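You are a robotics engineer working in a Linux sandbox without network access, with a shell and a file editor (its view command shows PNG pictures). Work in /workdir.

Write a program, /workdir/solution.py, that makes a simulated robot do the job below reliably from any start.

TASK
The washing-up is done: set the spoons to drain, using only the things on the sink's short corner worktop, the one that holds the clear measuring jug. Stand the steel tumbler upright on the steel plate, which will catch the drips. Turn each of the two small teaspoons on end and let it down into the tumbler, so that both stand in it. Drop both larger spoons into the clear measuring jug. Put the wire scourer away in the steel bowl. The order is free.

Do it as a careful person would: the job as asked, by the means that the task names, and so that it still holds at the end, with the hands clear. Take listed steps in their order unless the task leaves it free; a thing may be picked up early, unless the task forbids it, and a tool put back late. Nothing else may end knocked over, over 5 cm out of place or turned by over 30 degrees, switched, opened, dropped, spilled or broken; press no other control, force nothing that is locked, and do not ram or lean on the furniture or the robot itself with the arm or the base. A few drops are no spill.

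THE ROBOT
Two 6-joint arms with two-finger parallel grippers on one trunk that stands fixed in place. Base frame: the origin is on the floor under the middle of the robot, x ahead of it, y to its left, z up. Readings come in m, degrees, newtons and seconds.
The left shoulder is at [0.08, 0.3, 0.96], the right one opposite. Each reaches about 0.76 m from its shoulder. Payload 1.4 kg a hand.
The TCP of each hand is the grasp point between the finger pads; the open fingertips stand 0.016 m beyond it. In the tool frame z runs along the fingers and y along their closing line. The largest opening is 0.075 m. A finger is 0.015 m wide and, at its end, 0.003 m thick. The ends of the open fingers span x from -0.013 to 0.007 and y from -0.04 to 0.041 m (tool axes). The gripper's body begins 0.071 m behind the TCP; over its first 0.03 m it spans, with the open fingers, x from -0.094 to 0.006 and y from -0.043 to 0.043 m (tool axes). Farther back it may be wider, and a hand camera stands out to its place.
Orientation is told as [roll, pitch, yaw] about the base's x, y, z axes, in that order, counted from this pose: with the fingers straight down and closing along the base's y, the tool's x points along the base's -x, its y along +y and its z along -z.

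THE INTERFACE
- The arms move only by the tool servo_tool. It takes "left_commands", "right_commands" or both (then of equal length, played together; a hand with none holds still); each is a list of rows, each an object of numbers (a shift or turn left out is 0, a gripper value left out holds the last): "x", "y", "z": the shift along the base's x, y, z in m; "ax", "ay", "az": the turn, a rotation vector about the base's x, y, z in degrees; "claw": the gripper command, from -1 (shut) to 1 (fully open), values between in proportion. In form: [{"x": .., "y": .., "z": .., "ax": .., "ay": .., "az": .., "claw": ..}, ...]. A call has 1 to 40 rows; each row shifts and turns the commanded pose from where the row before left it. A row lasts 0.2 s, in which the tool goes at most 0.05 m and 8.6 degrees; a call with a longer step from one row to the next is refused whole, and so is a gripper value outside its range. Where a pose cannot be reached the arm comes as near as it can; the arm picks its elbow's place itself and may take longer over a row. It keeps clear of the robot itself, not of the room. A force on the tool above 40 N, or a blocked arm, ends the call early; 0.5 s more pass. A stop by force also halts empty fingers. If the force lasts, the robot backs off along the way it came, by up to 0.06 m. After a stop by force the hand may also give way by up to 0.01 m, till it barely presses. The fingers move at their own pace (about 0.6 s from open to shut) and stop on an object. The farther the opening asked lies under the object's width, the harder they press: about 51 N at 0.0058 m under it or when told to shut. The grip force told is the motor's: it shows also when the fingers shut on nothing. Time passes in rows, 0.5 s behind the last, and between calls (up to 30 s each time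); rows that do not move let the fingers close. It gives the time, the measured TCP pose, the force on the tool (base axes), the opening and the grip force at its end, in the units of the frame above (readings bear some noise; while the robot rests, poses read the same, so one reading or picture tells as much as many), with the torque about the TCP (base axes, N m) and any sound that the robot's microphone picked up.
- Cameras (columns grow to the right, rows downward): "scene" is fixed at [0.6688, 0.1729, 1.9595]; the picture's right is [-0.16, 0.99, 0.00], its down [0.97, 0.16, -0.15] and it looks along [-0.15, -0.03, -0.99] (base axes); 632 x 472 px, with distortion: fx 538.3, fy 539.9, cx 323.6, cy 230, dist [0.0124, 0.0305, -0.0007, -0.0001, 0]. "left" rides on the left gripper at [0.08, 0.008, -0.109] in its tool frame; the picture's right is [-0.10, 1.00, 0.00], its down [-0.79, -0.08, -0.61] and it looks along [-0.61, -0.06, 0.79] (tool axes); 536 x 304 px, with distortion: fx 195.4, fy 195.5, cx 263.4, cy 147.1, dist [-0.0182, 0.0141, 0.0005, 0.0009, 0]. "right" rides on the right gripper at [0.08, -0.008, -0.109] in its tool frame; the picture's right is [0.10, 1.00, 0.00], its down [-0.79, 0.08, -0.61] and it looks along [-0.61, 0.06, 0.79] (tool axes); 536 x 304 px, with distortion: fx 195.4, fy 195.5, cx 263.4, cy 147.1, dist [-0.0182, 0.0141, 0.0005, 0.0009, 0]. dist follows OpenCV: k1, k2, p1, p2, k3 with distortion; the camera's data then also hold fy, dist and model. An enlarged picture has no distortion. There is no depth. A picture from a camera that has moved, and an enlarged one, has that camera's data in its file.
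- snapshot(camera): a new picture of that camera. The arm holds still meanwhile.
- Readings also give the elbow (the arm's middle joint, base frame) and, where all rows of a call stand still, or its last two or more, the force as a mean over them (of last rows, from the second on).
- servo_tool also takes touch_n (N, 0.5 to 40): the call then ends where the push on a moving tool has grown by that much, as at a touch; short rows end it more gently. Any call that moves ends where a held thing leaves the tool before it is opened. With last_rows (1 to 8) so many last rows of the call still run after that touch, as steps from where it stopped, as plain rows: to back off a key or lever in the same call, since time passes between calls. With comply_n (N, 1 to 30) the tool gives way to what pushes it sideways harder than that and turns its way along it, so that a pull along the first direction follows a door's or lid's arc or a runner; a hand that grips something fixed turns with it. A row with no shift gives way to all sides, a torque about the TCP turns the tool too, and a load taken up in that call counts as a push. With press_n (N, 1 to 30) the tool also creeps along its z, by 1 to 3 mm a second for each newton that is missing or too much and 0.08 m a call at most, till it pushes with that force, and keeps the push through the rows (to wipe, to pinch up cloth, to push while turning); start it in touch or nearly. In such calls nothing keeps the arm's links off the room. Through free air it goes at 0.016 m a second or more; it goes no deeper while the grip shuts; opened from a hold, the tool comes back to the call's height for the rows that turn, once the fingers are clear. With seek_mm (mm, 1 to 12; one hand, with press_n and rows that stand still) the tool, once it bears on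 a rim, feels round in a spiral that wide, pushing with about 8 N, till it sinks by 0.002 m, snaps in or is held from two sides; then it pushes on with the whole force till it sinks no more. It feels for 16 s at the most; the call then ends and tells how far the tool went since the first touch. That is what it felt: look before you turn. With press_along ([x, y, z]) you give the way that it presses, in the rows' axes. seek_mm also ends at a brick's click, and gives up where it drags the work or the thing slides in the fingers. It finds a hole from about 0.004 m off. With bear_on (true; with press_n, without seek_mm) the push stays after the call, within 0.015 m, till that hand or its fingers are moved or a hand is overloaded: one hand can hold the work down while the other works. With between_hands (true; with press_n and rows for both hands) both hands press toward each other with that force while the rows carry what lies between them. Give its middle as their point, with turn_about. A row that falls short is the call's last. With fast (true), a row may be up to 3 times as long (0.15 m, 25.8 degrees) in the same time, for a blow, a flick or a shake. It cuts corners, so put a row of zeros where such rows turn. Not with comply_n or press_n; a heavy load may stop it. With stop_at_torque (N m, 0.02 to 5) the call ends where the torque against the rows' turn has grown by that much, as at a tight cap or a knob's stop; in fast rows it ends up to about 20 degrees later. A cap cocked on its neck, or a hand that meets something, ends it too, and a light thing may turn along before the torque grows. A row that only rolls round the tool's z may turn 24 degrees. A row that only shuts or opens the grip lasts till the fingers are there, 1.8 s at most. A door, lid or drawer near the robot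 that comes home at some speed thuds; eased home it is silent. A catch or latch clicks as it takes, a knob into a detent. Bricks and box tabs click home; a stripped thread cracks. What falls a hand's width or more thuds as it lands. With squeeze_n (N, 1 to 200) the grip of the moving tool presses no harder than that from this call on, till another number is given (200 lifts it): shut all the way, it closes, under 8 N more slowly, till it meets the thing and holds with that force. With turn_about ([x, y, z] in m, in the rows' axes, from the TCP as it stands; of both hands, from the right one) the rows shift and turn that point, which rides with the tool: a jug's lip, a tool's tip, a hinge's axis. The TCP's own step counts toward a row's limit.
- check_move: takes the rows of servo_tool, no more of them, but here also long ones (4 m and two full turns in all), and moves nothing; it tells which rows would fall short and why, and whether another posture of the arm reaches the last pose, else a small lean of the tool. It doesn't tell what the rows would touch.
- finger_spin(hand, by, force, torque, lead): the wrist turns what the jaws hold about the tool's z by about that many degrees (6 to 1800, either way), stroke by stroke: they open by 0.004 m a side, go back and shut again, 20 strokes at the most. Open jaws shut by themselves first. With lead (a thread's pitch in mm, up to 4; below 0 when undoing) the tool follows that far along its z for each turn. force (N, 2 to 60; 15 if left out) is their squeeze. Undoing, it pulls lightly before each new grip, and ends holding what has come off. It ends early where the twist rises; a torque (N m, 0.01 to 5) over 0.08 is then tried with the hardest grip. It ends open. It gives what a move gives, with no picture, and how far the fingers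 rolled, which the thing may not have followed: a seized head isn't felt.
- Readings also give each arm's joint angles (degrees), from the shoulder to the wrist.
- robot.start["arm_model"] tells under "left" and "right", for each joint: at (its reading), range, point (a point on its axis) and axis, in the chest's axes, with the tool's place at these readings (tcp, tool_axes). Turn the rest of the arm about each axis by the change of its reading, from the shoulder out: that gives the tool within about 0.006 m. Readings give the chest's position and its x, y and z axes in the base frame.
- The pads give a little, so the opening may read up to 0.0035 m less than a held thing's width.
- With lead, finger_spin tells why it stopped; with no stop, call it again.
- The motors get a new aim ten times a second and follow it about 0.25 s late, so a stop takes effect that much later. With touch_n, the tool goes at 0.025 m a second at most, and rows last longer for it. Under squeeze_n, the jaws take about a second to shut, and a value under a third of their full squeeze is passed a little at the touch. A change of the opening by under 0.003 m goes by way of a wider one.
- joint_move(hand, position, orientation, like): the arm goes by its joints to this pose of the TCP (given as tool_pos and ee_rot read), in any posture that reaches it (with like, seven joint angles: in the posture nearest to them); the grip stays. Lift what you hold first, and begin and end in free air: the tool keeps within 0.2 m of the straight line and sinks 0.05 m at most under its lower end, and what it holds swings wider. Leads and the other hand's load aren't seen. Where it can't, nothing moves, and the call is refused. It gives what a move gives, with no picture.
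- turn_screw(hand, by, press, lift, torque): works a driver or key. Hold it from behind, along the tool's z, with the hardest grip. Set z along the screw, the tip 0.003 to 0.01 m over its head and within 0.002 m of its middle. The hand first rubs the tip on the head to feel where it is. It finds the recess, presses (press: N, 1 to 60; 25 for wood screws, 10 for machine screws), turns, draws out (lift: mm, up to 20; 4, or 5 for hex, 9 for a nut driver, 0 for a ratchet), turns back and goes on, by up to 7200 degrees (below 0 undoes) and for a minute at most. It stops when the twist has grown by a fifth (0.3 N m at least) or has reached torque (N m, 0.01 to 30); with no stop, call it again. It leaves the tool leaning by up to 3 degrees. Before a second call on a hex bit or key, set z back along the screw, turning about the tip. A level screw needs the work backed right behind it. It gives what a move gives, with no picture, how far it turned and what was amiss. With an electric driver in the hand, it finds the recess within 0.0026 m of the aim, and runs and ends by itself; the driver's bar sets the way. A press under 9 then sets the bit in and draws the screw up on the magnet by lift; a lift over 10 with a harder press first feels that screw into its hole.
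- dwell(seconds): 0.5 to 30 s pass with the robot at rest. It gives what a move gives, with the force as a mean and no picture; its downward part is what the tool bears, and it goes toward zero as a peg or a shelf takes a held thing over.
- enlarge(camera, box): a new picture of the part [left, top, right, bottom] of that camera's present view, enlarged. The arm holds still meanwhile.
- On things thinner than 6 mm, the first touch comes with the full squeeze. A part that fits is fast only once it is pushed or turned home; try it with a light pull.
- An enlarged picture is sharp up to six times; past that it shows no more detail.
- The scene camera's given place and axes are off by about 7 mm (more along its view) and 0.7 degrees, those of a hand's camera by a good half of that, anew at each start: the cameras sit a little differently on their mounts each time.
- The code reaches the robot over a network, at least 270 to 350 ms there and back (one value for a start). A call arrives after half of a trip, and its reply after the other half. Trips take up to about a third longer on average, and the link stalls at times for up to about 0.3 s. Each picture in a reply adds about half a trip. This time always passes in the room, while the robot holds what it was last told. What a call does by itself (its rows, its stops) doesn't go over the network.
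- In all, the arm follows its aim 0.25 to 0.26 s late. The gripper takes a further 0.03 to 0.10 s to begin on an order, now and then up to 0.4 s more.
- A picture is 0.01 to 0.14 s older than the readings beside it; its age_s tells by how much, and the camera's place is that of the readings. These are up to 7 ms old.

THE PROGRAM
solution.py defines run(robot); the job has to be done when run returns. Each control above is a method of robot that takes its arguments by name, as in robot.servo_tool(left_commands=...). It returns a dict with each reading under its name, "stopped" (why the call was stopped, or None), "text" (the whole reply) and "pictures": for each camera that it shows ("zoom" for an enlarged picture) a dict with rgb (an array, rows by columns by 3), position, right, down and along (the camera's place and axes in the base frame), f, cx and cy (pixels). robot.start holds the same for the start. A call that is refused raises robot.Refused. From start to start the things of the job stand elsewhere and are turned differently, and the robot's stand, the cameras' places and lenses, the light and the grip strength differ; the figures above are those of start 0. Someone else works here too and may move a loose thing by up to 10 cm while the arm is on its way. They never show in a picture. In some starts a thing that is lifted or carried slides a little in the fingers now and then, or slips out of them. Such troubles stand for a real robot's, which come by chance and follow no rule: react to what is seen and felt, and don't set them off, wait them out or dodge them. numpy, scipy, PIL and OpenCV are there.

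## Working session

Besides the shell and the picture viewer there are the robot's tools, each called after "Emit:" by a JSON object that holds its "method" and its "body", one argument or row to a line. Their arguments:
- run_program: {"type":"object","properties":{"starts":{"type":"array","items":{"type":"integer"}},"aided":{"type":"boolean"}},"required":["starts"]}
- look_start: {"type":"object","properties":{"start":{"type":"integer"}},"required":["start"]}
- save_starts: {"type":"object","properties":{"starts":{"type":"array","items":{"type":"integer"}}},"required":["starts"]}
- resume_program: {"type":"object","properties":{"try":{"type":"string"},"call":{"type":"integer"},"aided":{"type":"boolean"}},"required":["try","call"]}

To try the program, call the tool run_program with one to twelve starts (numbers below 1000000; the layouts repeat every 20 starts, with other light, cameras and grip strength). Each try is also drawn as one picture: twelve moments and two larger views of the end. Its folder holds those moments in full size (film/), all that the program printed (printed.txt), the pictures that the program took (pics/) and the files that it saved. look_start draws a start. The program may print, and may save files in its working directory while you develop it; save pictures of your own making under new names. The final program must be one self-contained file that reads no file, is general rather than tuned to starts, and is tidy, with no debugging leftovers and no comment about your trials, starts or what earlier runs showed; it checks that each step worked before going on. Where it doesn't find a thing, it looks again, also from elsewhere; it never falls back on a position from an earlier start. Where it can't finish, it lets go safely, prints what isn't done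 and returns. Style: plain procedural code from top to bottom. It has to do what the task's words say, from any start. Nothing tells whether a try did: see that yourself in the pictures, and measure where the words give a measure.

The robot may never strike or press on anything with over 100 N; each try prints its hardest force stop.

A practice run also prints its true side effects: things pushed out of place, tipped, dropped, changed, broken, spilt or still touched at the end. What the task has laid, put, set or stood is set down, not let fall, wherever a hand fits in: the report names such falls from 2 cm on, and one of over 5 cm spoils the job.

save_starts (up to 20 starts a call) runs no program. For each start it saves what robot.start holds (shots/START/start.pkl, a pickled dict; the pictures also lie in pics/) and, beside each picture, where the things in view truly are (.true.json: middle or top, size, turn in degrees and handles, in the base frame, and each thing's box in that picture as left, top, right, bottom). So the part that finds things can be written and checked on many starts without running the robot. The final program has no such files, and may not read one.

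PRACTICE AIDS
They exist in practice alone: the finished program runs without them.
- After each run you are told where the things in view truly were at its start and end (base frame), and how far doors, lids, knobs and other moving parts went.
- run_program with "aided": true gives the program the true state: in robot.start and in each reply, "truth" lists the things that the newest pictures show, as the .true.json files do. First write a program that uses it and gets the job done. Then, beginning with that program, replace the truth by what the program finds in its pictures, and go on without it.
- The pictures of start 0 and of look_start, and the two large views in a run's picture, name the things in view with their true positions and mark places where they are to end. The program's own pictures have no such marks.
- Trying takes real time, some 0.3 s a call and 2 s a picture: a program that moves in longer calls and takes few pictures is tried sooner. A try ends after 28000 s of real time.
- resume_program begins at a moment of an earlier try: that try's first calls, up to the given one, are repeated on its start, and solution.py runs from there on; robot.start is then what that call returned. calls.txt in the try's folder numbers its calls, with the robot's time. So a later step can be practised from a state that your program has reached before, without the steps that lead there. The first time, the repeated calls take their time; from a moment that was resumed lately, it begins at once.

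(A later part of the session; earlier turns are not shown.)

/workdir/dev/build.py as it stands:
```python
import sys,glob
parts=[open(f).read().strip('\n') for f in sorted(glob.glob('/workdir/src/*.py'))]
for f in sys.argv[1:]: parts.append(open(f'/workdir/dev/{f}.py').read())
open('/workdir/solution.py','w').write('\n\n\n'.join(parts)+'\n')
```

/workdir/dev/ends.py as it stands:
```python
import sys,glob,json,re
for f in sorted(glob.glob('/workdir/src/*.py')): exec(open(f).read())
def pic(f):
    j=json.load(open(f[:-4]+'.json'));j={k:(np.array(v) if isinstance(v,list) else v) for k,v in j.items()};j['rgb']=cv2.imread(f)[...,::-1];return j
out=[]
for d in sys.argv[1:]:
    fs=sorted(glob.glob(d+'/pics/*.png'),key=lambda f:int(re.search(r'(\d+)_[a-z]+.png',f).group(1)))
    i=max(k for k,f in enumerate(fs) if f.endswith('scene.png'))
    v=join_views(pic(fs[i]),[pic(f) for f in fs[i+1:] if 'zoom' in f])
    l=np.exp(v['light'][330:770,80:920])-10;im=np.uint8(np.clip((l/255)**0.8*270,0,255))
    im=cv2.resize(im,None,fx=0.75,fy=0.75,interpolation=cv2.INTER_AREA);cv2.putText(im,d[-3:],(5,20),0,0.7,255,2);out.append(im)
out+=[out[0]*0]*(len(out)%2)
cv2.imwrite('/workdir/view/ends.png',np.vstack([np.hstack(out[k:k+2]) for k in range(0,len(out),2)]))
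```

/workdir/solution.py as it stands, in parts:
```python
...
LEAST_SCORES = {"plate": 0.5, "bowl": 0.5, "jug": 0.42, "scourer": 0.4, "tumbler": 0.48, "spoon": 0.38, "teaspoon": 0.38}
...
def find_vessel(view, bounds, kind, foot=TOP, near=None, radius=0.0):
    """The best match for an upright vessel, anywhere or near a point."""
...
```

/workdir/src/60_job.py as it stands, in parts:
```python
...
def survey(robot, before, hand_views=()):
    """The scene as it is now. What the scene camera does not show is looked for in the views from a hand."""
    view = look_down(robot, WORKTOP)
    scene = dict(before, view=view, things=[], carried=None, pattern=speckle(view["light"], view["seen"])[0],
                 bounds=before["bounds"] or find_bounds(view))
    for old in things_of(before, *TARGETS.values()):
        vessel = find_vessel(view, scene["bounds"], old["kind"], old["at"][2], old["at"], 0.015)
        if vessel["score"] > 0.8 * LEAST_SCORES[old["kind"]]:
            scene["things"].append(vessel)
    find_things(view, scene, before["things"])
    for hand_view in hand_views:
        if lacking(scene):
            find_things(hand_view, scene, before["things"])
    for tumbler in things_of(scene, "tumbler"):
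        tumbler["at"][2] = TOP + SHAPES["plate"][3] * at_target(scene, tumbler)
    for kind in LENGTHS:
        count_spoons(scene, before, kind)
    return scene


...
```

```bash
cd /workdir; cat src/50_plan.py; cat /tmp/t122.py
```

```text
# ---------------------------------------------------------------- keeping clear

TRUNK = ((-0.2, -0.36, 0.0), (0.1, 0.36, 0.98))
NO_LOAD = np.zeros((0, 3))


def hand_shape(arm, opening, load=NO_LOAD):
    """Balls (x, y, z, radius) in the tool's frame for the gripper and its load; thin parts have no radius."""
    z = np.arange(0.016, -0.056, -0.005)
    edge = np.interp(z, [-0.05, -0.04, -0.02, 0.016], [-0.108, -0.09, -0.055, -0.013])
    outer = opening / 2 + np.interp(z, [-0.055, -0.005, 0.016], [0.033, 0.007, 0.003])
    finger = np.vstack([vector(x, y, z, 0) for x, y in ((0.007, opening / 2), (0.007, outer), (edge, opening / 2),
                                                        (edge / 2, outer))])
    body = combinations((-0.083, -0.06, -0.035, -0.01), (-0.028, 0, 0.028), (-0.082,), (0.02,)).T
    rest = [[-0.044, 0, -0.125, 0.04], [-0.044, 0, -0.166, 0.05], [0.02, 0, -0.118, 0.012], [0.05, 0, -0.118, 0.012],
            np.r_[arm["mount"][0] + [0.006, 0, -0.009], 0.022]]
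    return np.vstack([finger, finger * [1, -1, 1, 1], body, rest, np.c_[load, np.zeros(len(load))]])


def box_distance(points, low, high):
    return norm(np.maximum(np.maximum(low - points, points - high), 0))


def distance_from(thing, points, thin=False):
    """How far points are from a thing. Points marked as thin may be inside a vessel and brush a spoon there."""
    kind, local = thing["kind"], (points - thing["at"]) @ about(2, thing["yaw"])
    if kind in LENGTHS:
        local = local / LENGTHS[kind]
        return LENGTHS[kind] * np.minimum(box_distance(local, (-0.5, -0.034, 0), (0.2, 0.034, 0.1)),
                                          box_distance(local, (0.2, -0.103, 0), (0.5, 0.103, 0.1)))
    foot, rim, height, _ = SHAPES[kind]
    if thing.get("lying"):
        return box_distance(local, (-height / 2, -rim, 0), (height / 2, rim, 2 * rim))
    waist = 0.058 if kind == "bowl" else 0.6 * foot + 0.4 * rim
    beside = norm(local[..., :2]) - np.interp(local[..., 2], [0, 0.4 * height, height], [foot, waist, rim])
    above = np.maximum(local[..., 2] - height, 0)
    distance = np.hypot(np.where(thin, beside, np.maximum(beside, 0)), above)
    if kind == "jug":
        distance = np.minimum(distance, box_distance(local, (0.056, -0.014, 0.03), (0.103, 0.014, 0.137)))
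        distance = np.minimum(distance, box_distance(local, (-0.073, -0.015, 0.125), (-0.058, 0.015, 0.145)))
    if thing.get("spoons") and thin is False:
        distance = np.minimum(distance, np.hypot(np.maximum(beside - 0.02, 0), np.maximum(above - 0.035, 0)))
    elif "standing" in thing:
        gap = norm(points[..., None, :] - thing["standing"]).min(-1)
        distance = np.minimum(distance, np.where(thin, 0.004 + gap / 2, gap - 0.008))
    return distance


def clearance(arm, scene, q, shape, target=None, landing=False):
    """The least gap between the arm and the room. When landing, the thin parts may reach the worktop."""
    position, R = pose_at(arm, q)
    parts, (read_position, _) = links(arm["side"], q + joint_errors(arm["errors"], q))
    points = position[..., None, :] + np.concatenate([shape[:, :3] @ back(R), parts - read_position[..., None, :]], -2)
    radii = np.r_[shape[:, 3], 0.06, 0.055, 0.042]
    (x, y, z), sensed = np.moveaxis(points, -1, 0), radii + (0.016 if landing else 0.04)
    gaps = np.where(landing & (radii == 0), 1.0, z - TOP)
    gaps = np.minimum(gaps, np.minimum(inside_by(scene["bounds"], "wall", points), box_distance(points, *TRUNK)))
    for thing in scene["things"]:
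        reach, height = (0.11, 0.18) if thing["kind"] in ("jug", "tumbler") else (0.11, 0.05)
        near = (x - thing["at"][0]) ** 2 + (y - thing["at"][1]) ** 2 < (reach + sensed) ** 2
        near &= z < TOP + height + sensed
        if near.any():
            thin = np.broadcast_to(radii == 0, near.shape)[near] if thing is target or thing["kind"] == "plate" else False
            gaps[near] = np.minimum(gaps[near], distance_from(thing, points[near], thin))
    return (gaps - radii).min(-1)


def crowding(room, least, ample):
    """A cost that is 0 with ample room, 1 with the least, and infinite with less."""
    return np.where(room < least, np.inf, np.clip((ample - room) / (ample - least), 0, 1) ** 2)


def stretch(arm, poses):
    """A cost for moves with a nearly straight elbow, at which the joints' friction reads as a great force."""
    return crowding(joints_for(arm, poses)[..., 2].min(0), JOINT_RANGES[0, 2], 48 * DEG)


def choose(arm, scene, poses, costs, shape, target=None, least=np.inf):
    """Index and cost of the best of many short moves, given as poses by step and by move."""
    q = joints_for(arm, poses)
    costs = costs + 1.5 * crowding(spare_range(q).min(0), 0, 8 * DEG)
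    order, best = np.argsort(costs)[:np.sum(costs < least)], None
    for some in np.array_split(order, len(order) // 30 + 1):
        totals = costs[some]
        for steps in (q[-1:], q[-3:-2], q):  # two steps rule out most moves
            some, totals = some[totals < least], totals[totals < least]
            if len(some):
                gaps = clearance(arm, scene, steps[:, some], shape, target, landing=True).min(0)
                totals = costs[some] + 5 * crowding(gaps, 0.003, 0.016)
        if np.any(totals < least):
            best, least = some[np.argmin(totals)], totals.min()
    return (0, np.inf) if best is None else (best, least)


def travel(arm, scene, goal, load=NO_LOAD, rises=(0, 5, 10, 18, 30)):
    """Goes to joint angles through free air, rising on the way as far as needed. A load stays over the worktop."""
    shape, start = hand_shape(arm, arm["opening"], load), arm["joints"]
    best, least = None, np.inf
    for first, last in sorted(itertools.product(rises, repeat=2), key=sum):
        cost = 0.01 * (first + last)
        if cost >= least:
            break
        raised = [np.clip(q + rise * DEG * np.array([0, -1, 0, 1, 0, 0]), *JOINT_RANGES)
                  for q, rise in ((start, first), (goal, last))]
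        path = through(start, *raised, goal)
        gaps = clearance(arm, scene, path, shape)
        positions = pose_at(arm, path)[0]
        lengths = np.r_[0, norm(np.diff(positions, axis=0))]
        cost += 60 * np.sum(lengths * crowding(gaps, min(0.002, gaps[0] - 0.002), 0.04).clip(0, 1e6))
        if len(load):
            cost += 20 * np.sum(lengths * ~on_worktop(scene["bounds"], positions, 0.0))
        if cost < least:
            best, least = path, cost
    if least > 100:
        raise RuntimeError("there is no free way")
    follow(arm, best, STEADY if len(load) else FAST)


# ---------------------------------------------------------------- choosing grasps and releases

# Where a spoon may be gripped, as a share of its length, and which end then goes down (1 for the bowl).
SPOON_GRIPS = [(0.22, 1), (0.28, 1), (0.35, 1), (0.42, 1), (0.5, 1), (0.58, 1), (0.42, -1), (0.5, -1), (0.84, -1)]
TAPER = 4 * DEG  # the slope of the tumbler's wall


def reach_heading(arm, point):
    return bearing(point - SHOULDERS[arm["side"]])


def body_points(thing):
    """Points on a thing where it is. The first is the middle of its foot or the end of its handle."""
    kind = thing["kind"]
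    if kind in LENGTHS:
        share = np.r_[0, np.linspace(0.03, 0.97, 22), 1]
        local = np.vstack([spoon_points(kind, share, -1), spoon_points(kind, share, 1)])
    else:
        foot, rim, height, _ = SHAPES[kind]
        rings = ((0, 0.015), (0.5, 0.026), (1, 0.015)) if kind == "scourer" else ((0, foot), (0.5, foot), (1, rim))
        local = np.vstack([np.zeros(3)] + [ring(share * height * UP, radius, 12) for share, radius in rings])
        if thing.get("lying"):
            local = (local - height / 2 * UP) @ about(1, np.pi / 2 - TAPER).T + (foot + rim) / 2 * UP
    return thing["at"] + local @ about(2, thing["yaw"]).T


def make_hold(arm, scene, thing, poses, costs, width, pitch, end=-1):
    """The best of some grasps that hold a thing in the same way, across this width, or None.

    The thing's lower end is toward the tool's x, and it stands upright when the tool has the given pitch.
    """
    opening = width + 0.02 if thing["kind"] in LENGTHS else WIDEST
    above = (poses[0] - 0.07 * poses[1][..., 2], poses[1])
    way = straight(above, poses, 4)
    index, cost = choose(arm, apart_from(scene, thing), way, costs + 12 * stretch(arm, way), hand_shape(arm, opening))
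    if cost == np.inf:
        return None
    hold = {"arm": arm, "thing": thing, "cost": cost, "width": width, "opening": opening, "pitch": pitch, "end": end,
            "above": (above[0][index], above[1][index]), "grasp": (poses[0][index], poses[1][index])}
    return dict(hold, load=load_in_hand(thing, hold["grasp"]))


def load_in_hand(thing, pose):
    """The thing's points in the tool's frame, once the fingers have centred it."""
    load = (body_points(thing) - pose[0]) @ pose[1]
    if thing["kind"] in LENGTHS:
        load[:, 1] -= np.tile(load[:, 1].reshape(2, -1).mean(0), 2)
    else:
        load[:, 1] -= load[1:, 1].mean()
    return load


def spoon_holds(arm, scene, spoon):
    """Pinches from above, with the fingers tilted along the spoon and, for more reach, across it."""
    kind, holds = spoon["kind"], []
    across = np.array([0, 5, -5, 10, -10, 20, -20, 30, -30, 40, -40]) * DEG
    for (share, end), tilt in itertools.product(SPOON_GRIPS, np.arange(-40, 21, 10) * DEG):
        if share == 0.5 and end == -1 and tilt > 0:
            continue
        pinch = spoon["at"] + about(2, spoon["yaw"]) @ spoon_points(kind, share)
        width = 2 * LENGTHS[kind] * np.interp(share, *SPOON_WIDTH)
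        R = turn(across[:, None] * level(spoon["yaw"])) @ attitude(spoon["yaw"] + (end > 0) * np.pi, np.pi / 2 + tilt)
        tip = np.array([-0.003 - 0.01 * np.clip(tilt / (20 * DEG), -1, 1), 0, 0.016])
        corners = combinations((-0.013, 0.007), (-width / 2 - 0.013, width / 2 + 0.013), (0.016,)).T - tip
        lowest = (corners @ back(R))[..., 2].min(-1)
        bite = np.minimum((pinch[2] - spoon["at"][2] - 0.0005 + lowest) / -R[:, 2, 2], 0.02 if scene["failed"] else 0.009)
        positions = pinch + bite[:, None] * R[..., 2] - R @ tip
        costs = 2 * crowding(bite, 0.003, 0.008) + np.abs(across) / (12 * DEG) + (tilt / (30 * DEG)) ** 2
        costs += 0.5 * (share > 0.7)
        holds.append(make_hold(arm, scene, spoon, (positions, R), costs, width, tilt, end))
    return holds


def round_holds(arm, scene, thing):
    """Grasps across a round thing: the scourer from any side, the tumbler from the side or, lying, from above."""
    holds, swing, width = [], np.arange(-90, 91, 10) * DEG, 0.066 if thing["kind"] == "tumbler" else 0.038
    if thing.get("lying"):
        across = np.arange(-40, 41, 10) * DEG
        costs = np.abs(across) / (30 * DEG)
        for end, tilt, along in itertools.product((-1, 1), np.arange(-30, 31, 10) * DEG, (-0.01, 0.01, 0.02)):
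            R = turn(across[:, None] * level(thing["yaw"])) @ attitude(thing["yaw"] + (end > 0) * np.pi, np.pi / 2 + tilt)
            positions = thing["at"] + along * level(thing["yaw"]) + 0.032 * UP + 0.004 * R[..., 2]
            holds.append(make_hold(arm, scene, thing, (positions, R), costs, width, tilt + TAPER, end))
        return holds
    if thing["kind"] == "tumbler":
        choices = itertools.product(np.arange(10, 46, 5) * DEG, (0.055, 0.065, 0.075))
    else:
        choices = itertools.product(np.arange(40, 91, 10) * DEG, (SHAPES["scourer"][2] / 2,))
    for pitch, height in choices:
        R = attitude(reach_heading(arm, thing["at"]) + swing, pitch)
        positions = thing["at"] + height * UP + R @ ([0, 0, 0.004] if thing["kind"] == "tumbler" else [-0.003, 0, -0.009])
        holds.append(make_hold(arm, scene, thing, (positions, R), (swing / (40 * DEG)) ** 2, width, pitch))
    return holds


def lower_end(hold):
    return hold["load"][len(hold["load"]) // 2 - 1 if hold["end"] > 0 else 0] * [1, 0, 1]


def release_choices(kind, target):
    """Ways to put a load down, and their costs.

    A way is the hand's swing from the arm's line, the load's lean at the end and what it lacks of that at the entry,
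    how far it stays short of the target's middle and aside from it, and the height at which it is let go.
    """
    swings = np.array([0, 15, -15, 35, -35]) * DEG
    if kind == "tumbler":
        ways = combinations(swings, [0], [0], np.arange(0, 0.041, 0.01), [0], [-0.002])
        return ways, (ways[3] / 0.035) ** 2
    if kind == "scourer":
        ways = combinations(swings, np.arange(-40, 21, 4) * DEG, [0, 5 * DEG], np.arange(-0.016, 0.03, 0.008), [0],
                            [0.002, 0.005, 0.008, 0.011, 0.015, 0.02, 0.026, 0.032])
        return ways, (ways[1] / (30 * DEG)) ** 2 + ways[2] + (ways[3] / 0.02) ** 2 + (ways[5] / 0.007) ** 2
    room, height = SHAPES[target["kind"]][0] - 0.012, 0.012 if kind == "teaspoon" else 0.02
    ways = combinations(swings, np.arange(-12, 31, 6) * DEG, [0, 0.7], room * np.array([0, 0.35, 0.7, 1]),
                        room * np.array([0, 0.55, -0.55] if target.get("spoons") else [0]),
                        height * np.array([0.5, 1, 1.6, 2.4]))
    costs = (ways[1] / (20 * DEG) - 0.6) ** 2 + 0.2 * ways[2] + 0.3 * (ways[4] != 0) + (ways[5] / height) ** 2
    ways[2] *= ways[1]
    return ways, costs


def plan_release(hold, scene, target, least=np.inf):
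    """The poses between which the load is lowered into or onto its target, and their cost."""
    arm, kind = hold["arm"], hold["thing"]["kind"]
    _, _, height, floor = SHAPES[target["kind"]]
    (swing, lean, lacks, short, aside, fall), costs = release_choices(kind, target)
    heading = reach_heading(arm, target["at"]) + swing
    R = attitude(heading, hold["pitch"] + np.array([lean - lacks, lean]))
    offset = short[:, None] * level(heading) + aside[:, None] * level(heading + np.pi / 2)
    plumb = (short[:, None] > 0) & (kind not in LENGTHS)  # otherwise the entry is nearer to the middle
    positions = target["at"] - np.array([np.where(plumb, offset, 0.3 * offset), offset])
    positions -= R @ (hold["load"][1:].mean(0) if kind == "scourer" else lower_end(hold))
    heights = np.broadcast_arrays(height + (0.055 if target.get("spoons") else 0.025), floor + fall)
    positions[..., 2] = target["at"][2] + heights - (R[..., 2, :] @ hold["load"].T).min(-1)
    if kind == "tumbler":
        costs += 100 * crowding(0.8 + short - norm(target["at"] - SHOULDERS[arm["side"]]), -1, 0.1)
    poses = straight(*zip(positions, R), 7)
    shape = hand_shape(arm, letting_go(hold), hold["load"])
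    costs += (swing / (30 * DEG)) ** 2 + 4 * stretch(arm, (positions, R))
    index, cost = choose(arm, scene, poses, costs, shape, target, least)
    return list(zip(positions[:, index], R[:, index])), cost


def letting_go(hold):
    """The opening that frees the load."""
    return hold["opening"] + (0.012 if hold["thing"]["kind"] in LENGTHS and hold["end"] < 0 else 0)


def lies(thing):
    return thing["kind"] in LENGTHS or thing.get("lying")


def awkwardness(arm, thing):
    """0 for a thing that lies near and well: a spoon in line with the arm, the tumbler with its foot to the wall."""
    angle = thing["yaw"] - reach_heading(arm, thing["at"])
    distance = norm((thing["at"] - SHOULDERS[arm["side"]])[..., :2])
    askew = np.sin(angle) if thing["kind"] in LENGTHS else 2 * np.sin(angle / 2 + np.pi / 4)
    return np.abs(askew) + 10 * np.maximum(distance - 0.38, 0)


def plan_laying(hold, scene):
    """The poses between which the load is laid down on free worktop, to be easier to take, and their cost."""
    arm, thing = hold["arm"], hold["thing"]
    heading, distance, yaw = combinations(np.arange(-60, 61, 8) * DEG, [0.3, 0.34, 0.38], np.arange(-160, 161, 20) * DEG)
    places = SHOULDERS[arm["side"]] + distance[:, None] * level(heading)
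    places[:, 2] = TOP + 0.002
    R = about(2, yaw) @ hold["grasp"][1]
    positions = places + about(2, yaw) @ (hold["grasp"][0] - thing["at"])
    points = positions[:, None] + hold["load"] @ back(R)
    room = np.min([distance_from(other, points) for other in scene["things"]]
                  + [inside_by(scene["bounds"], name, points) for name in scene["bounds"]], (0, 2))
    awkward = awkwardness(arm, dict(thing, at=places, yaw=thing["yaw"] + yaw))
    costs = 3 * crowding(room, 0.01, 0.08) + 2 * norm(places - thing["at"]) + 0.1 * np.abs(yaw) + 4 * awkward
    costs[awkward > awkwardness(arm, thing) - 0.15] = np.inf
    poses = straight((positions + 0.04 * UP, R), (positions, R), 3)
    index, cost = choose(arm, scene, poses, costs, hand_shape(arm, hold["opening"], hold["load"]))
    return list(zip(poses[0][::2, index], poses[1][::2, index])), cost


def same_place(thing, other):
    return thing["kind"] == other["kind"] and norm(thing["at"] - other["at"]) < 0.005


def setbacks(scene, hold):
    """A cost for the failures with this thing where it is, highest for those with a like grasp."""
    position, R = hold["grasp"]
    return sum(1 + 2 * (norm(position - other["grasp"][0]) < 0.008 and norm(turn_of(R @ other["grasp"][1].T)) < 6 * DEG)
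               for other in scene["failed"] if same_place(hold["thing"], other["thing"]))


def can_stand(hold):
    """Whether raising the hand stands the load up: a spoon must be pinched level, the tumbler with its foot first."""
    return abs(hold["grasp"][1][2, 1]) < 0.2 if hold["thing"]["kind"] in LENGTHS else hold["end"] < 0


def plan_step(arms, scene, thing, target):
    """The best hold for bringing a thing to its target, or else for laying it where it is easier to take."""
    holds = []
    for arm in arms:
        found = (spoon_holds if thing["kind"] in LENGTHS else round_holds)(arm, scene, thing)
        holds += [dict(hold, cost=hold["cost"] + (arm["side"] == "right") + setbacks(scene, hold))
                  for hold in found if hold]
    scene, best, least = apart_from(scene, thing), None, np.inf
    for hold in sorted(holds, key=lambda hold: hold["cost"]):
        if hold["cost"] < least and can_stand(hold):
            cost = hold["cost"] + plan_release(hold, scene, target, min(least, 35) - hold["cost"])[1]
            if cost < least:
                best, least = dict(hold, target=target, total=cost), cost
        if lies(thing) and hold["cost"] + 6 < least and awkwardness(hold["arm"], thing) > 0.5:
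            cost = hold["cost"] + 6 + plan_laying(hold, scene)[1]
            if cost < least:
                best, least = dict(hold, target=None, total=cost), cost
    return best
import sys;sys.path.insert(0,'/workdir/dev')
from replay import *
import numpy as np,cv2
views=[]
def patch(G,R):
    f=G['survey']
    def g(robot,before,hv=()):
        r=f(robot,before,hv);views.append((R.n,r));return r
    G['survey']=g
G,F=replay('/workdir/runs/038_start122',299,patch)
pickle.dump([(n,{k:s[k] for k in('view','things','bounds')}) for n,s in views],open('/tmp/v122.pkl','wb'))
ims=[]
for n,s in views[-4:]:
    v=s['view'];c=((np.array([0.638,0.351])-G['CORNER'])/G['CELL']).astype(int)
    im=np.exp(v['light'])[c[0]-110:c[0]+110,c[1]-100:c[1]+120];ims.append(cv2.resize(np.clip(im,0,255).astype(np.uint8),None,fx=2,fy=2))
    t=G['find_vessel'](v,s['bounds'],'tumbler',0.824,np.array([0.638,0.351,0.824]),0.015);print(n,t,G['presence'](v,t))
cv2.imwrite('/workdir/view/t122.png',np.hstack(ims))
```

```bash
cd /workdir; python3 - <<'E'
p='src/60_job.py'
s=open(p).read()
old='''        vessel = find_vessel(view, scene["bounds"], old["kind"], old["at"][2], old["at"], 0.015)
        if vessel["score"] > 0.8 * LEAST_SCORES[old["kind"]]:
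'''
new='''        cluttered = old["kind"] == "tumbler" and old.get("spoons")  # then its rim is too faint for a search anywhere
        vessel = find_vessel(view, scene["bounds"], old["kind"], old["at"][2], old["at"], 0.12 if cluttered else 0.015)
        if vessel["score"] > (0.7 if cluttered else 0.8) * LEAST_SCORES[old["kind"]]:
'''
assert old in s
open(p,'w').write(s.replace(old,new))
E
awk 'length>122' src/*.py; python3 dev/build.py; wc -l solution.py; python3 -m py_compile solution.py && echo ok; grep -n "print(" solution.py; grep -n "open(" solution.py; cp solution.py /tmp/final_039.py; cp solution.py final_039.bak; rm -rf /tmp/src_039; cp -r src /tmp/src_039; python3 -m pyflakes solution.py 2>&1 | head
```

```text
1539 solution.py
ok
1272:        print(f"{action.__name__}: {trouble}")
1535:        print(f"Not done: the {thing['kind']} has not been brought to the {TARGETS[thing['kind']]}.")
1537:        print(f"Not done: a {kind} could not be found.")
1539:        print("The job is done.")
python3.13: No module named pyflakes
```

Emit:
{"method": "run_program", "body": {
  "starts": [180,181,182,183,184,185,186,187,188,189]
}}

```text
start 180: the program ran to its end; ended at 591 s after 315 calls; force stops 0; side effects: none; picture: runs/039_start180/film.png
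truly, at the start (base frame, m): steel tumbler middle [0.545, 0.384, 0.866], turned -83.0 degrees; steel dinner plate middle [0.734, 0.397, 0.83], turned -172.0 degrees; teaspoon middle [0.445, 0.408, 0.827], turned 94.0 degrees; tumbler top [0.545, 0.384, 0.824], turned -83.0 degrees; teaspoon middle [0.449, 0.261, 0.827], turned -177.0 degrees; spoon middle [0.45, 0.198, 0.829], turned -8.0 degrees; measuring jug middle [0.691, 0.126, 0.892], turned 176.0 degrees; spoon middle [0.407, 0.055, 0.829], turned 173.0 degrees; steel scourer middle [0.36, -0.06, 0.837], turned -156.0 degrees; used steel bowl middle [0.694, -0.066, 0.845], turned 65.0 degrees; sink unit cupboard door middle [0.374, 0.218, 0.47], turned to 0.0 degrees (shut 0.0, open 94.0)
truly, at the end (base frame, m): steel tumbler middle [0.744, 0.398, 0.87], turned -85.0 degrees; steel dinner plate middle [0.734, 0.397, 0.83], turned -172.0 degrees; teaspoon middle [0.763, 0.402, 0.893], turned -175.0 degrees; tumbler top [0.744, 0.398, 0.828], turned -85.0 degrees; teaspoon middle [0.756, 0.396, 0.889], turned 175.0 degrees; spoon middle [0.72, 0.13, 0.905], turned -50.0 degrees; measuring jug middle [0.692, 0.126, 0.892], turned 176.0 degrees; spoon middle [0.718, 0.127, 0.901], turned 171.0 degrees; steel scourer middle [0.707, -0.06, 0.844], turned -174.0 degrees; used steel bowl middle [0.694, -0.066, 0.845], turned 65.0 degrees
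truly, parts that move: sink unit cupboard door turns from 0 (shut) to 94 (open) degrees: 0 at the start, 0 to 0 on the way, 0 at the end; tap spout turns from 0 (shut) to 60 (open) degrees: 0 at the start, 0 to 0 on the way, 0 at the end
The job is done.

start 181: the program ran to its end; ended at 574 s after 300 calls; force stops 0; side effects: none; picture: runs/039_start181/film.png
truly, at the start (base frame, m): steel tumbler middle [0.459, 0.498, 0.866], turned 44.0 degrees; steel dinner plate middle [0.74, 0.415, 0.83], turned 8.0 degrees; teaspoon middle [0.339, 0.461, 0.827], turned 130.0 degrees; tumbler top [0.459, 0.498, 0.824], turned 44.0 degrees; teaspoon middle [0.386, 0.357, 0.827], turned -8.0 degrees; spoon middle [0.411, 0.258, 0.829], turned -2.0 degrees; measuring jug middle [0.63, 0.173, 0.892], turned -175.0 degrees; spoon middle [0.387, 0.154, 0.829], turned 171.0 degrees; steel scourer middle [0.39, -0.011, 0.837], turned -66.0 degrees; used steel bowl middle [0.569, 0.0, 0.845], turned 102.0 degrees; tap spout middle [0.747, -0.36, 1.092], turned to 0.0 degrees (shut 0.0, open 60.0); plug middle [0.819, -0.263, 0.836], turned -90.0 degrees
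truly, at the end (base frame, m): steel tumbler middle [0.743, 0.417, 0.87], turned -7.0 degrees; steel dinner plate middle [0.74, 0.415, 0.83], turned 8.0 degrees; teaspoon middle [0.752, 0.42, 0.891], turned -173.0 degrees; tumbler top [0.743, 0.417, 0.828], turned -7.0 degrees; teaspoon middle [0.763, 0.421, 0.894], turned 14.0 degrees; spoon middle [0.646, 0.162, 0.905], turned -21.0 degrees; measuring jug middle [0.631, 0.173, 0.892], turned -175.0 degrees; spoon middle [0.67, 0.169, 0.909], turned 168.0 degrees; steel scourer middle [0.578, -0.004, 0.841], turned -53.0 degrees; used steel bowl middle [0.569, 0.0, 0.845], turned 102.0 degrees
truly, parts that move: tap spout turns from 0 (shut) to 60 (open) degrees: 0 at the start, 0 to 0 on the way, 0 at the end
The job is done.

start 182: the program ran to its end; ended at 582 s after 335 calls; force stops 0; side effects: none; picture: runs/039_start182/film.png
truly, at the start (base frame, m): steel tumbler middle [0.431, 0.386, 0.866], turned 33.0 degrees; steel dinner plate middle [0.65, 0.346, 0.83], turned 94.0 degrees; teaspoon middle [0.416, 0.306, 0.827], turned -2.0 degrees; teaspoon middle [0.452, 0.243, 0.827], turned 7.0 degrees; spoon middle [0.478, 0.18, 0.829], turned 0.0 degrees; measuring jug middle [0.79, 0.102, 0.892], turned 86.0 degrees; spoon middle [0.458, 0.017, 0.829], turned -99.0 degrees; steel scourer middle [0.369, -0.032, 0.837], turned 94.0 degrees; used steel bowl middle [0.586, -0.008, 0.845], turned -178.0 degrees; sink unit cupboard door middle [0.374, 0.218, 0.47], turned to 0.0 degrees (shut 0.0, open 94.0)
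truly, at the end (base frame, m): steel tumbler middle [0.65, 0.345, 0.87], turned 24.0 degrees; steel dinner plate middle [0.65, 0.346, 0.83], turned 94.0 degrees; teaspoon middle [0.656, 0.35, 0.891], turned 3.0 degrees; teaspoon middle [0.668, 0.344, 0.895], turned 11.0 degrees; spoon middle [0.777, 0.076, 0.903], turned 168.0 degrees; measuring jug middle [0.79, 0.101, 0.892], turned 86.0 degrees; spoon middle [0.779, 0.091, 0.902], turned 123.0 degrees; steel scourer middle [0.595, -0.013, 0.841], turned 112.0 degrees; used steel bowl middle [0.586, -0.008, 0.845], turned -178.0 degrees
truly, parts that move: sink unit cupboard door turns from 0 (shut) to 94 (open) degrees: 0 at the start, 0 to 0 on the way, 0 at the end
take: the scourer no longer shows where it was
take: the teaspoon no longer shows where it was
The job is done.

start 183: the program ran to its end; ended at 544 s after 271 calls; force stops 0; side effects: none; picture: runs/039_start183/film.png
truly, at the start (base frame, m): steel tumbler middle [0.415, 0.553, 0.866], turned -120.0 degrees; steel dinner plate middle [0.783, 0.495, 0.83], turned -146.0 degrees; teaspoon middle [0.468, 0.394, 0.827], turned 166.0 degrees; tumbler top [0.415, 0.553, 0.824], turned -120.0 degrees; teaspoon middle [0.45, 0.33, 0.827], turned 0.0 degrees; spoon middle [0.435, 0.273, 0.829], turned 179.0 degrees; measuring jug middle [0.773, 0.188, 0.892], turned 67.0 degrees; spoon middle [0.392, 0.176, 0.829], turned 158.0 degrees; steel scourer middle [0.415, 0.027, 0.837], turned 45.0 degrees; used steel bowl middle [0.589, 0.036, 0.845], turned -171.0 degrees; sink unit cupboard door middle [0.374, 0.318, 0.47], turned to 0.0 degrees (shut 0.0, open 94.0); tap spout middle [0.797, -0.31, 1.092], turned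 to 0.0 degrees (shut 0.0, open 60.0)
truly, at the end (base frame, m): steel tumbler middle [0.753, 0.482, 0.87], turned 180.0 degrees; steel dinner plate middle [0.783, 0.495, 0.83], turned -146.0 degrees; teaspoon middle [0.762, 0.485, 0.891], turned -165.0 degrees; tumbler top [0.753, 0.482, 0.828], turned 180.0 degrees; teaspoon middle [0.772, 0.488, 0.894], turned 15.0 degrees; spoon middle [0.78, 0.17, 0.905], turned 175.0 degrees; measuring jug middle [0.773, 0.188, 0.892], turned 67.0 degrees; spoon middle [0.774, 0.174, 0.904], turned 177.0 degrees; steel scourer middle [0.597, 0.031, 0.841], turned 55.0 degrees; used steel bowl middle [0.589, 0.036, 0.845], turned -171.0 degrees
truly, parts that move: sink unit cupboard door turns from 0 (shut) to 94 (open) degrees: 0 at the start, 0 to 0 on the way, 0 at the end; tap spout turns from 0 (shut) to 60 (open) degrees: 0 at the start, 0 to 0 on the way, 0 at the end
The job is done.

start 184: the program ran to its end; ended at 718 s after 329 calls; force stops 0; side effects: none; picture: runs/039_start184/film.png
truly, at the start (base frame, m): steel tumbler middle [0.447, 0.447, 0.866], turned -175.0 degrees; steel dinner plate middle [0.78, 0.361, 0.83], turned -145.0 degrees; teaspoon middle [0.546, 0.384, 0.827], turned -96.0 degrees; tumbler top [0.447, 0.447, 0.824], turned -175.0 degrees; teaspoon middle [0.412, 0.306, 0.827], turned -158.0 degrees; spoon middle [0.49, 0.213, 0.829], turned 171.0 degrees; measuring jug middle [0.753, 0.135, 0.892], turned 6.0 degrees; spoon middle [0.471, 0.085, 0.829], turned 161.0 degrees; steel scourer middle [0.362, -0.064, 0.837], turned -40.0 degrees; used steel bowl middle [0.696, -0.063, 0.845], turned 172.0 degrees; sink unit cupboard door middle [0.374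, 0.218, 0.47], turned to 0.0 degrees (shut 0.0, open 94.0)
truly, at the end (base frame, m): steel tumbler middle [0.756, 0.361, 0.87], turned 140.0 degrees; steel dinner plate middle [0.78, 0.361, 0.83], turned -145.0 degrees; teaspoon middle [0.764, 0.365, 0.89], turned 16.0 degrees; teaspoon middle [0.772, 0.36, 0.891], turned -175.0 degrees; spoon middle [0.761, 0.129, 0.91], turned 165.0 degrees; measuring jug middle [0.753, 0.135, 0.892], turned 6.0 degrees; spoon middle [0.745, 0.13, 0.904], turned 166.0 degrees; steel scourer middle [0.709, -0.058, 0.845], turned -57.0 degrees; used steel bowl middle [0.696, -0.063, 0.845], turned 172.0 degrees
truly, parts that move: sink unit cupboard door turns from 0 (shut) to 94 (open) degrees: 0 at the start, 0 to 0 on the way, 0 at the end; tap spout turns from 0 (shut) to 60 (open) degrees: 0 at the start, 0 to 0 on the way, 0 at the end; tap lever turns from 0 (shut) to 40 (open) degrees: 0 at the start, 0 to 0 on the way, 0 at the end
put: the tumbler has been moved
The job is done.

start 185: the program ran to its end; ended at 518 s after 253 calls; force stops 0; side effects: none; picture: runs/039_start185/film.png
truly, at the start (base frame, m): steel tumbler middle [0.419, 0.483, 0.866], turned -106.0 degrees; steel dinner plate middle [0.608, 0.414, 0.83], turned 13.0 degrees; teaspoon middle [0.326, 0.418, 0.827], turned 72.0 degrees; tumbler top [0.419, 0.483, 0.824], turned -106.0 degrees; teaspoon middle [0.373, 0.288, 0.827], turned -5.0 degrees; spoon middle [0.47, 0.175, 0.829], turned -164.0 degrees; measuring jug middle [0.748, 0.197, 0.892], turned 12.0 degrees; spoon middle [0.368, 0.087, 0.829], turned 3.0 degrees; steel scourer middle [0.497, -0.048, 0.837], turned 75.0 degrees; used steel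 bowl middle [0.663, -0.017, 0.845], turned 35.0 degrees; tap spout middle [0.747, -0.36, 1.092], turned to 0.0 degrees (shut 0.0, open 60.0); tap lever middle [0.825, -0.42, 0.892], turned to 0.0 degrees (shut 0.0, open 40.0)
truly, at the end (base frame, m): steel tumbler middle [0.61, 0.415, 0.87], turned -121.0 degrees; steel dinner plate middle [0.608, 0.414, 0.83], turned 13.0 degrees; teaspoon middle [0.628, 0.411, 0.893], turned -177.0 degrees; tumbler top [0.61, 0.415, 0.828], turned -121.0 degrees; teaspoon middle [0.63, 0.423, 0.894], turned -2.0 degrees; spoon middle [0.756, 0.185, 0.91], turned 171.0 degrees; measuring jug middle [0.748, 0.197, 0.892], turned 12.0 degrees; spoon middle [0.744, 0.206, 0.906], turned -24.0 degrees; steel scourer middle [0.672, -0.021, 0.841], turned 85.0 degrees; used steel bowl middle [0.663, -0.017, 0.845], turned 35.0 degrees
truly, parts that move: tap spout turns from 0 (shut) to 60 (open) degrees: 0 at the start, 0 to 0 on the way, 0 at the end; tap lever turns from 0 (shut) to 40 (open) degrees: 0 at the start, 0 to 0 on the way, 0 at the end; sink unit cupboard door turns from 0 (shut) to 94 (open) degrees: 0 at the start, 0 to 0 on the way, 0 at the end
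The job is done.

start 186: the program ran to its end; ended at 665 s after 322 calls; force stops 0; side effects: none; picture: runs/039_start186/film.png
truly, at the start (base frame, m): steel tumbler middle [0.508, 0.461, 0.866], turned 15.0 degrees; steel dinner plate middle [0.783, 0.393, 0.83], turned 91.0 degrees; teaspoon middle [0.404, 0.411, 0.827], turned 86.0 degrees; tumbler top [0.508, 0.461, 0.824], turned 15.0 degrees; teaspoon middle [0.491, 0.304, 0.827], turned 61.0 degrees; spoon middle [0.478, 0.18, 0.829], turned 0.0 degrees; measuring jug middle [0.705, 0.14, 0.892], turned 0.0 degrees; spoon middle [0.432, 0.066, 0.829], turned 5.0 degrees; steel scourer middle [0.365, -0.119, 0.837], turned -23.0 degrees; used steel bowl middle [0.712, -0.063, 0.845], turned 20.0 degrees; sink unit cupboard door middle [0.374, 0.218, 0.47], turned to 0.0 degrees (shut 0.0, open 94.0)
truly, at the end (base frame, m): steel tumbler middle [0.757, 0.388, 0.87], turned -57.0 degrees; steel dinner plate middle [0.783, 0.393, 0.83], turned 91.0 degrees; teaspoon middle [0.772, 0.388, 0.893], turned -176.0 degrees; tumbler top [0.757, 0.388, 0.828], turned -57.0 degrees; teaspoon middle [0.779, 0.388, 0.894], turned 33.0 degrees; spoon middle [0.699, 0.151, 0.907], turned -34.0 degrees; measuring jug middle [0.705, 0.14, 0.892], turned 0.0 degrees; spoon middle [0.694, 0.138, 0.905], turned -14.0 degrees; steel scourer middle [0.72, -0.057, 0.841], turned -37.0 degrees; used steel bowl middle [0.712, -0.063, 0.845], turned 20.0 degrees
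truly, parts that move: sink unit cupboard door turns from 0 (shut) to 94 (open) degrees: 0 at the start, 0 to 0 on the way, 0 at the end; tap spout turns from 0 (shut) to 60 (open) degrees: 0 at the start, 0 to 0 on the way, 0 at the end
take: the scourer no longer shows where it was
take: the scourer no longer shows where it was
The job is done.

start 187: the program ran to its end; ended at 590 s after 299 calls; force stops 0; side effects: none; picture: runs/039_start187/film.png
truly, at the start (base frame, m): steel tumbler middle [0.346, 0.47, 0.866], turned 42.0 degrees; steel dinner plate middle [0.626, 0.425, 0.83], turned -2.0 degrees; teaspoon middle [0.346, 0.373, 0.827], turned -4.0 degrees; tumbler top [0.346, 0.47, 0.824], turned 42.0 degrees; teaspoon middle [0.4, 0.28, 0.827], turned 0.0 degrees; spoon middle [0.428, 0.23, 0.829], turned 0.0 degrees; measuring jug middle [0.797, 0.186, 0.892], turned 16.0 degrees; spoon middle [0.352, 0.119, 0.829], turned 36.0 degrees; steel scourer middle [0.397, -0.01, 0.837], turned 5.0 degrees; used steel bowl middle [0.629, 0.0, 0.845], turned -104.0 degrees; tap spout middle [0.747, -0.36, 1.092], turned to 0.0 degrees (shut 0.0, open 60.0); tap lever middle [0.825, -0.42, 0.892], turned to 0.0 degrees (shut 0.0, open 40.0)
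truly, at the end (base frame, m): steel tumbler middle [0.627, 0.427, 0.87], turned 24.0 degrees; steel dinner plate middle [0.626, 0.425, 0.83], turned -2.0 degrees; teaspoon middle [0.642, 0.428, 0.892], turned 12.0 degrees; tumbler top [0.627, 0.427, 0.828], turned 24.0 degrees; teaspoon middle [0.632, 0.428, 0.892], turned 13.0 degrees; spoon middle [0.77, 0.186, 0.9], turned -167.0 degrees; measuring jug middle [0.797, 0.186, 0.892], turned 16.0 degrees; spoon middle [0.787, 0.178, 0.904], turned -5.0 degrees; steel scourer middle [0.642, -0.007, 0.845], turned 19.0 degrees; used steel bowl middle [0.629, 0.0, 0.845], turned -104.0 degrees
truly, parts that move: tap spout turns from 0 (shut) to 60 (open) degrees: 0 at the start, 0 to 0 on the way, 0 at the end; tap lever turns from 0 (shut) to 40 (open) degrees: 0 at the start, 0 to 0 on the way, 0 at the end
take: the left arm stopped: stopped in row 8 (left hand): the held thing left the tool; the commanded pose is now the measured one
The job is done.

start 188: the program ran to its end; ended at 849 s after 379 calls; force stops 0; side effects: none; picture: runs/039_start188/film.png
truly, at the start (base frame, m): steel tumbler middle [0.363, 0.417, 0.866], turned 83.0 degrees; steel dinner plate middle [0.803, 0.389, 0.83], turned -40.0 degrees; teaspoon middle [0.503, 0.349, 0.827], turned 47.0 degrees; tumbler top [0.363, 0.417, 0.824], turned 83.0 degrees; teaspoon middle [0.45, 0.23, 0.827], turned 0.0 degrees; spoon middle [0.478, 0.18, 0.829], turned 0.0 degrees; measuring jug middle [0.705, 0.14, 0.892], turned 0.0 degrees; spoon middle [0.395, 0.071, 0.829], turned 169.0 degrees; steel scourer middle [0.389, -0.092, 0.837], turned -170.0 degrees; used steel bowl middle [0.709, -0.004, 0.845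], turned -175.0 degrees; sink unit cupboard door middle [0.374, 0.218, 0.47], turned to 0.0 degrees (shut 0.0, open 94.0)
truly, at the end (base frame, m): steel tumbler middle [0.76, 0.38, 0.87], turned 38.0 degrees; steel dinner plate middle [0.803, 0.389, 0.83], turned -40.0 degrees; teaspoon middle [0.779, 0.386, 0.895], turned -7.0 degrees; teaspoon middle [0.767, 0.379, 0.891], turned 10.0 degrees; spoon middle [0.692, 0.122, 0.907], turned -2.0 degrees; measuring jug middle [0.705, 0.14, 0.892], turned 0.0 degrees; spoon middle [0.703, 0.135, 0.906], turned 162.0 degrees; steel scourer middle [0.718, 0.002, 0.841], turned -178.0 degrees; used steel bowl middle [0.709, -0.004, 0.845], turned -175.0 degrees
truly, parts that move: sink unit cupboard door turns from 0 (shut) to 94 (open) degrees: 0 at the start, 0 to 0 on the way, 0 at the end; tap spout turns from 0 (shut) to 60 (open) degrees: 0 at the start, 0 to 0 on the way, 0 at the end
put: the tumbler has been moved
put: the tumbler has been moved
The job is done.

start 189: the program ran to its end; ended at 597 s after 320 calls; force stops 0; side effects: none; picture: runs/039_start189/film.png
truly, at the start (base frame, m): steel tumbler middle [0.543, 0.43, 0.866], turned -169.0 degrees; steel dinner plate middle [0.773, 0.435, 0.83], turned 134.0 degrees; teaspoon middle [0.5, 0.36, 0.827], turned 0.0 degrees; tumbler top [0.543, 0.43, 0.824], turned -169.0 degrees; teaspoon middle [0.527, 0.295, 0.827], turned -165.0 degrees; spoon middle [0.528, 0.23, 0.829], turned 0.0 degrees; measuring jug middle [0.749, 0.207, 0.892], turned 177.0 degrees; spoon middle [0.484, 0.148, 0.829], turned -12.0 degrees; steel scourer middle [0.431, -0.034, 0.837], turned 152.0 degrees; used steel bowl middle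 [0.705, 0.007, 0.845], turned 83.0 degrees; sink unit cupboard door middle [0.424, 0.268, 0.47], turned to 0.0 degrees (shut 0.0, open 94.0)
truly, at the end (base frame, m): steel tumbler middle [0.757, 0.434, 0.87], turned -173.0 degrees; steel dinner plate middle [0.773, 0.435, 0.83], turned 134.0 degrees; teaspoon middle [0.763, 0.44, 0.89], turned 26.0 degrees; tumbler top [0.757, 0.434, 0.828], turned -173.0 degrees; teaspoon middle [0.772, 0.436, 0.891], turned -168.0 degrees; spoon middle [0.776, 0.219, 0.905], turned -25.0 degrees; measuring jug middle [0.749, 0.207, 0.892], turned 178.0 degrees; spoon middle [0.773, 0.209, 0.902], turned -9.0 degrees; steel scourer middle [0.717, 0.002, 0.844], turned 172.0 degrees; used steel bowl middle [0.705, 0.007, 0.845], turned 83.0 degrees
truly, parts that move: sink unit cupboard door turns from 0 (shut) to 94 (open) degrees: 0 at the start, 0 to 0 on the way, 0 at the end; tap spout turns from 0 (shut) to 60 (open) degrees: 0 at the start, 0 to 0 on the way, 0 at the end
take: the spoon no longer shows where it was
The job is done.
```

```bash
cd /workdir; export OMP_NUM_THREADS=1 OPENBLAS_NUM_THREADS=1; python3 dev/ends.py runs/039*; ls runs/039_start188 runs/039_start188/pics | head -30; cat dev/replay.py; sed -n 1,12p runs/039_start188/calls.txt | cut -c1-220
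```

```text
runs/039_start188:
calls.txt
film
film.png
pics
printed.txt
solution.py

runs/039_start188/pics:
000_left.json
000_left.png
000_right.json
000_right.png
000_scene.json
000_scene.png
004_scene.json
004_scene.png
005_zoom.json
005_zoom.png
006_zoom.json
006_zoom.png
007_zoom.json
007_zoom.png
008_zoom.json
008_zoom.png
011_zoom.json
011_zoom.png
013_left.json
013_left.png
017_left.json
"""replay(run, upto, source=None): runs the run's own program on its logged replies, up to a call; returns (globals, traceback frames)."""
import sys,pickle,io,types
class Done(Exception): pass
def replay(run,upto,patch=None,source=None):
    L=pickle.load(open(run+'/log.pkl','rb'))
    src=source or open(run+'/solution.py').read().split('import pickle,traceback')[0]
    G={};exec(src,G)
    class R:
        start=L[0][2];n=0
        class Refused(Exception): pass
        def __getattr__(s,name):
            def call(**kw):
                R.n+=1
                if R.n>=upto: raise Done()
                assert L[R.n][0]==name,(R.n,name,L[R.n][0])
                return L[R.n][2]
            return call
    if patch: patch(G,R)
    try: G['run'](R())
    except Done:
        tb=sys.exc_info()[2];F={}
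        while tb: F[tb.tb_frame.f_code.co_name]=tb.tb_frame.f_locals;tb=tb.tb_next
        return G,F
    return G,{}
1 3.7 s servo_tool
2 6.6 s servo_tool
3 7.0 s snapshot
4 7.4 s enlarge
5 7.9 s enlarge
6 8.3 s enlarge
7 8.8 s enlarge
8 24.9 s servo_tool
9 25.2 s enlarge
10 29.9 s servo_tool
11 30.2 s snapshot
12 40.6 s servo_tool/workdir/dev/ends.py:10: RuntimeWarning: invalid value encountered in power
  l=np.exp(v['light'][330:770,80:920])-10;im=np.uint8(np.clip((l/255)**0.8*270,0,255))
/workdir/dev/ends.py:10: RuntimeWarning: invalid value encountered in cast
  l=np.exp(v['light'][330:770,80:920])-10;im=np.uint8(np.clip((l/255)**0.8*270,0,255))
```

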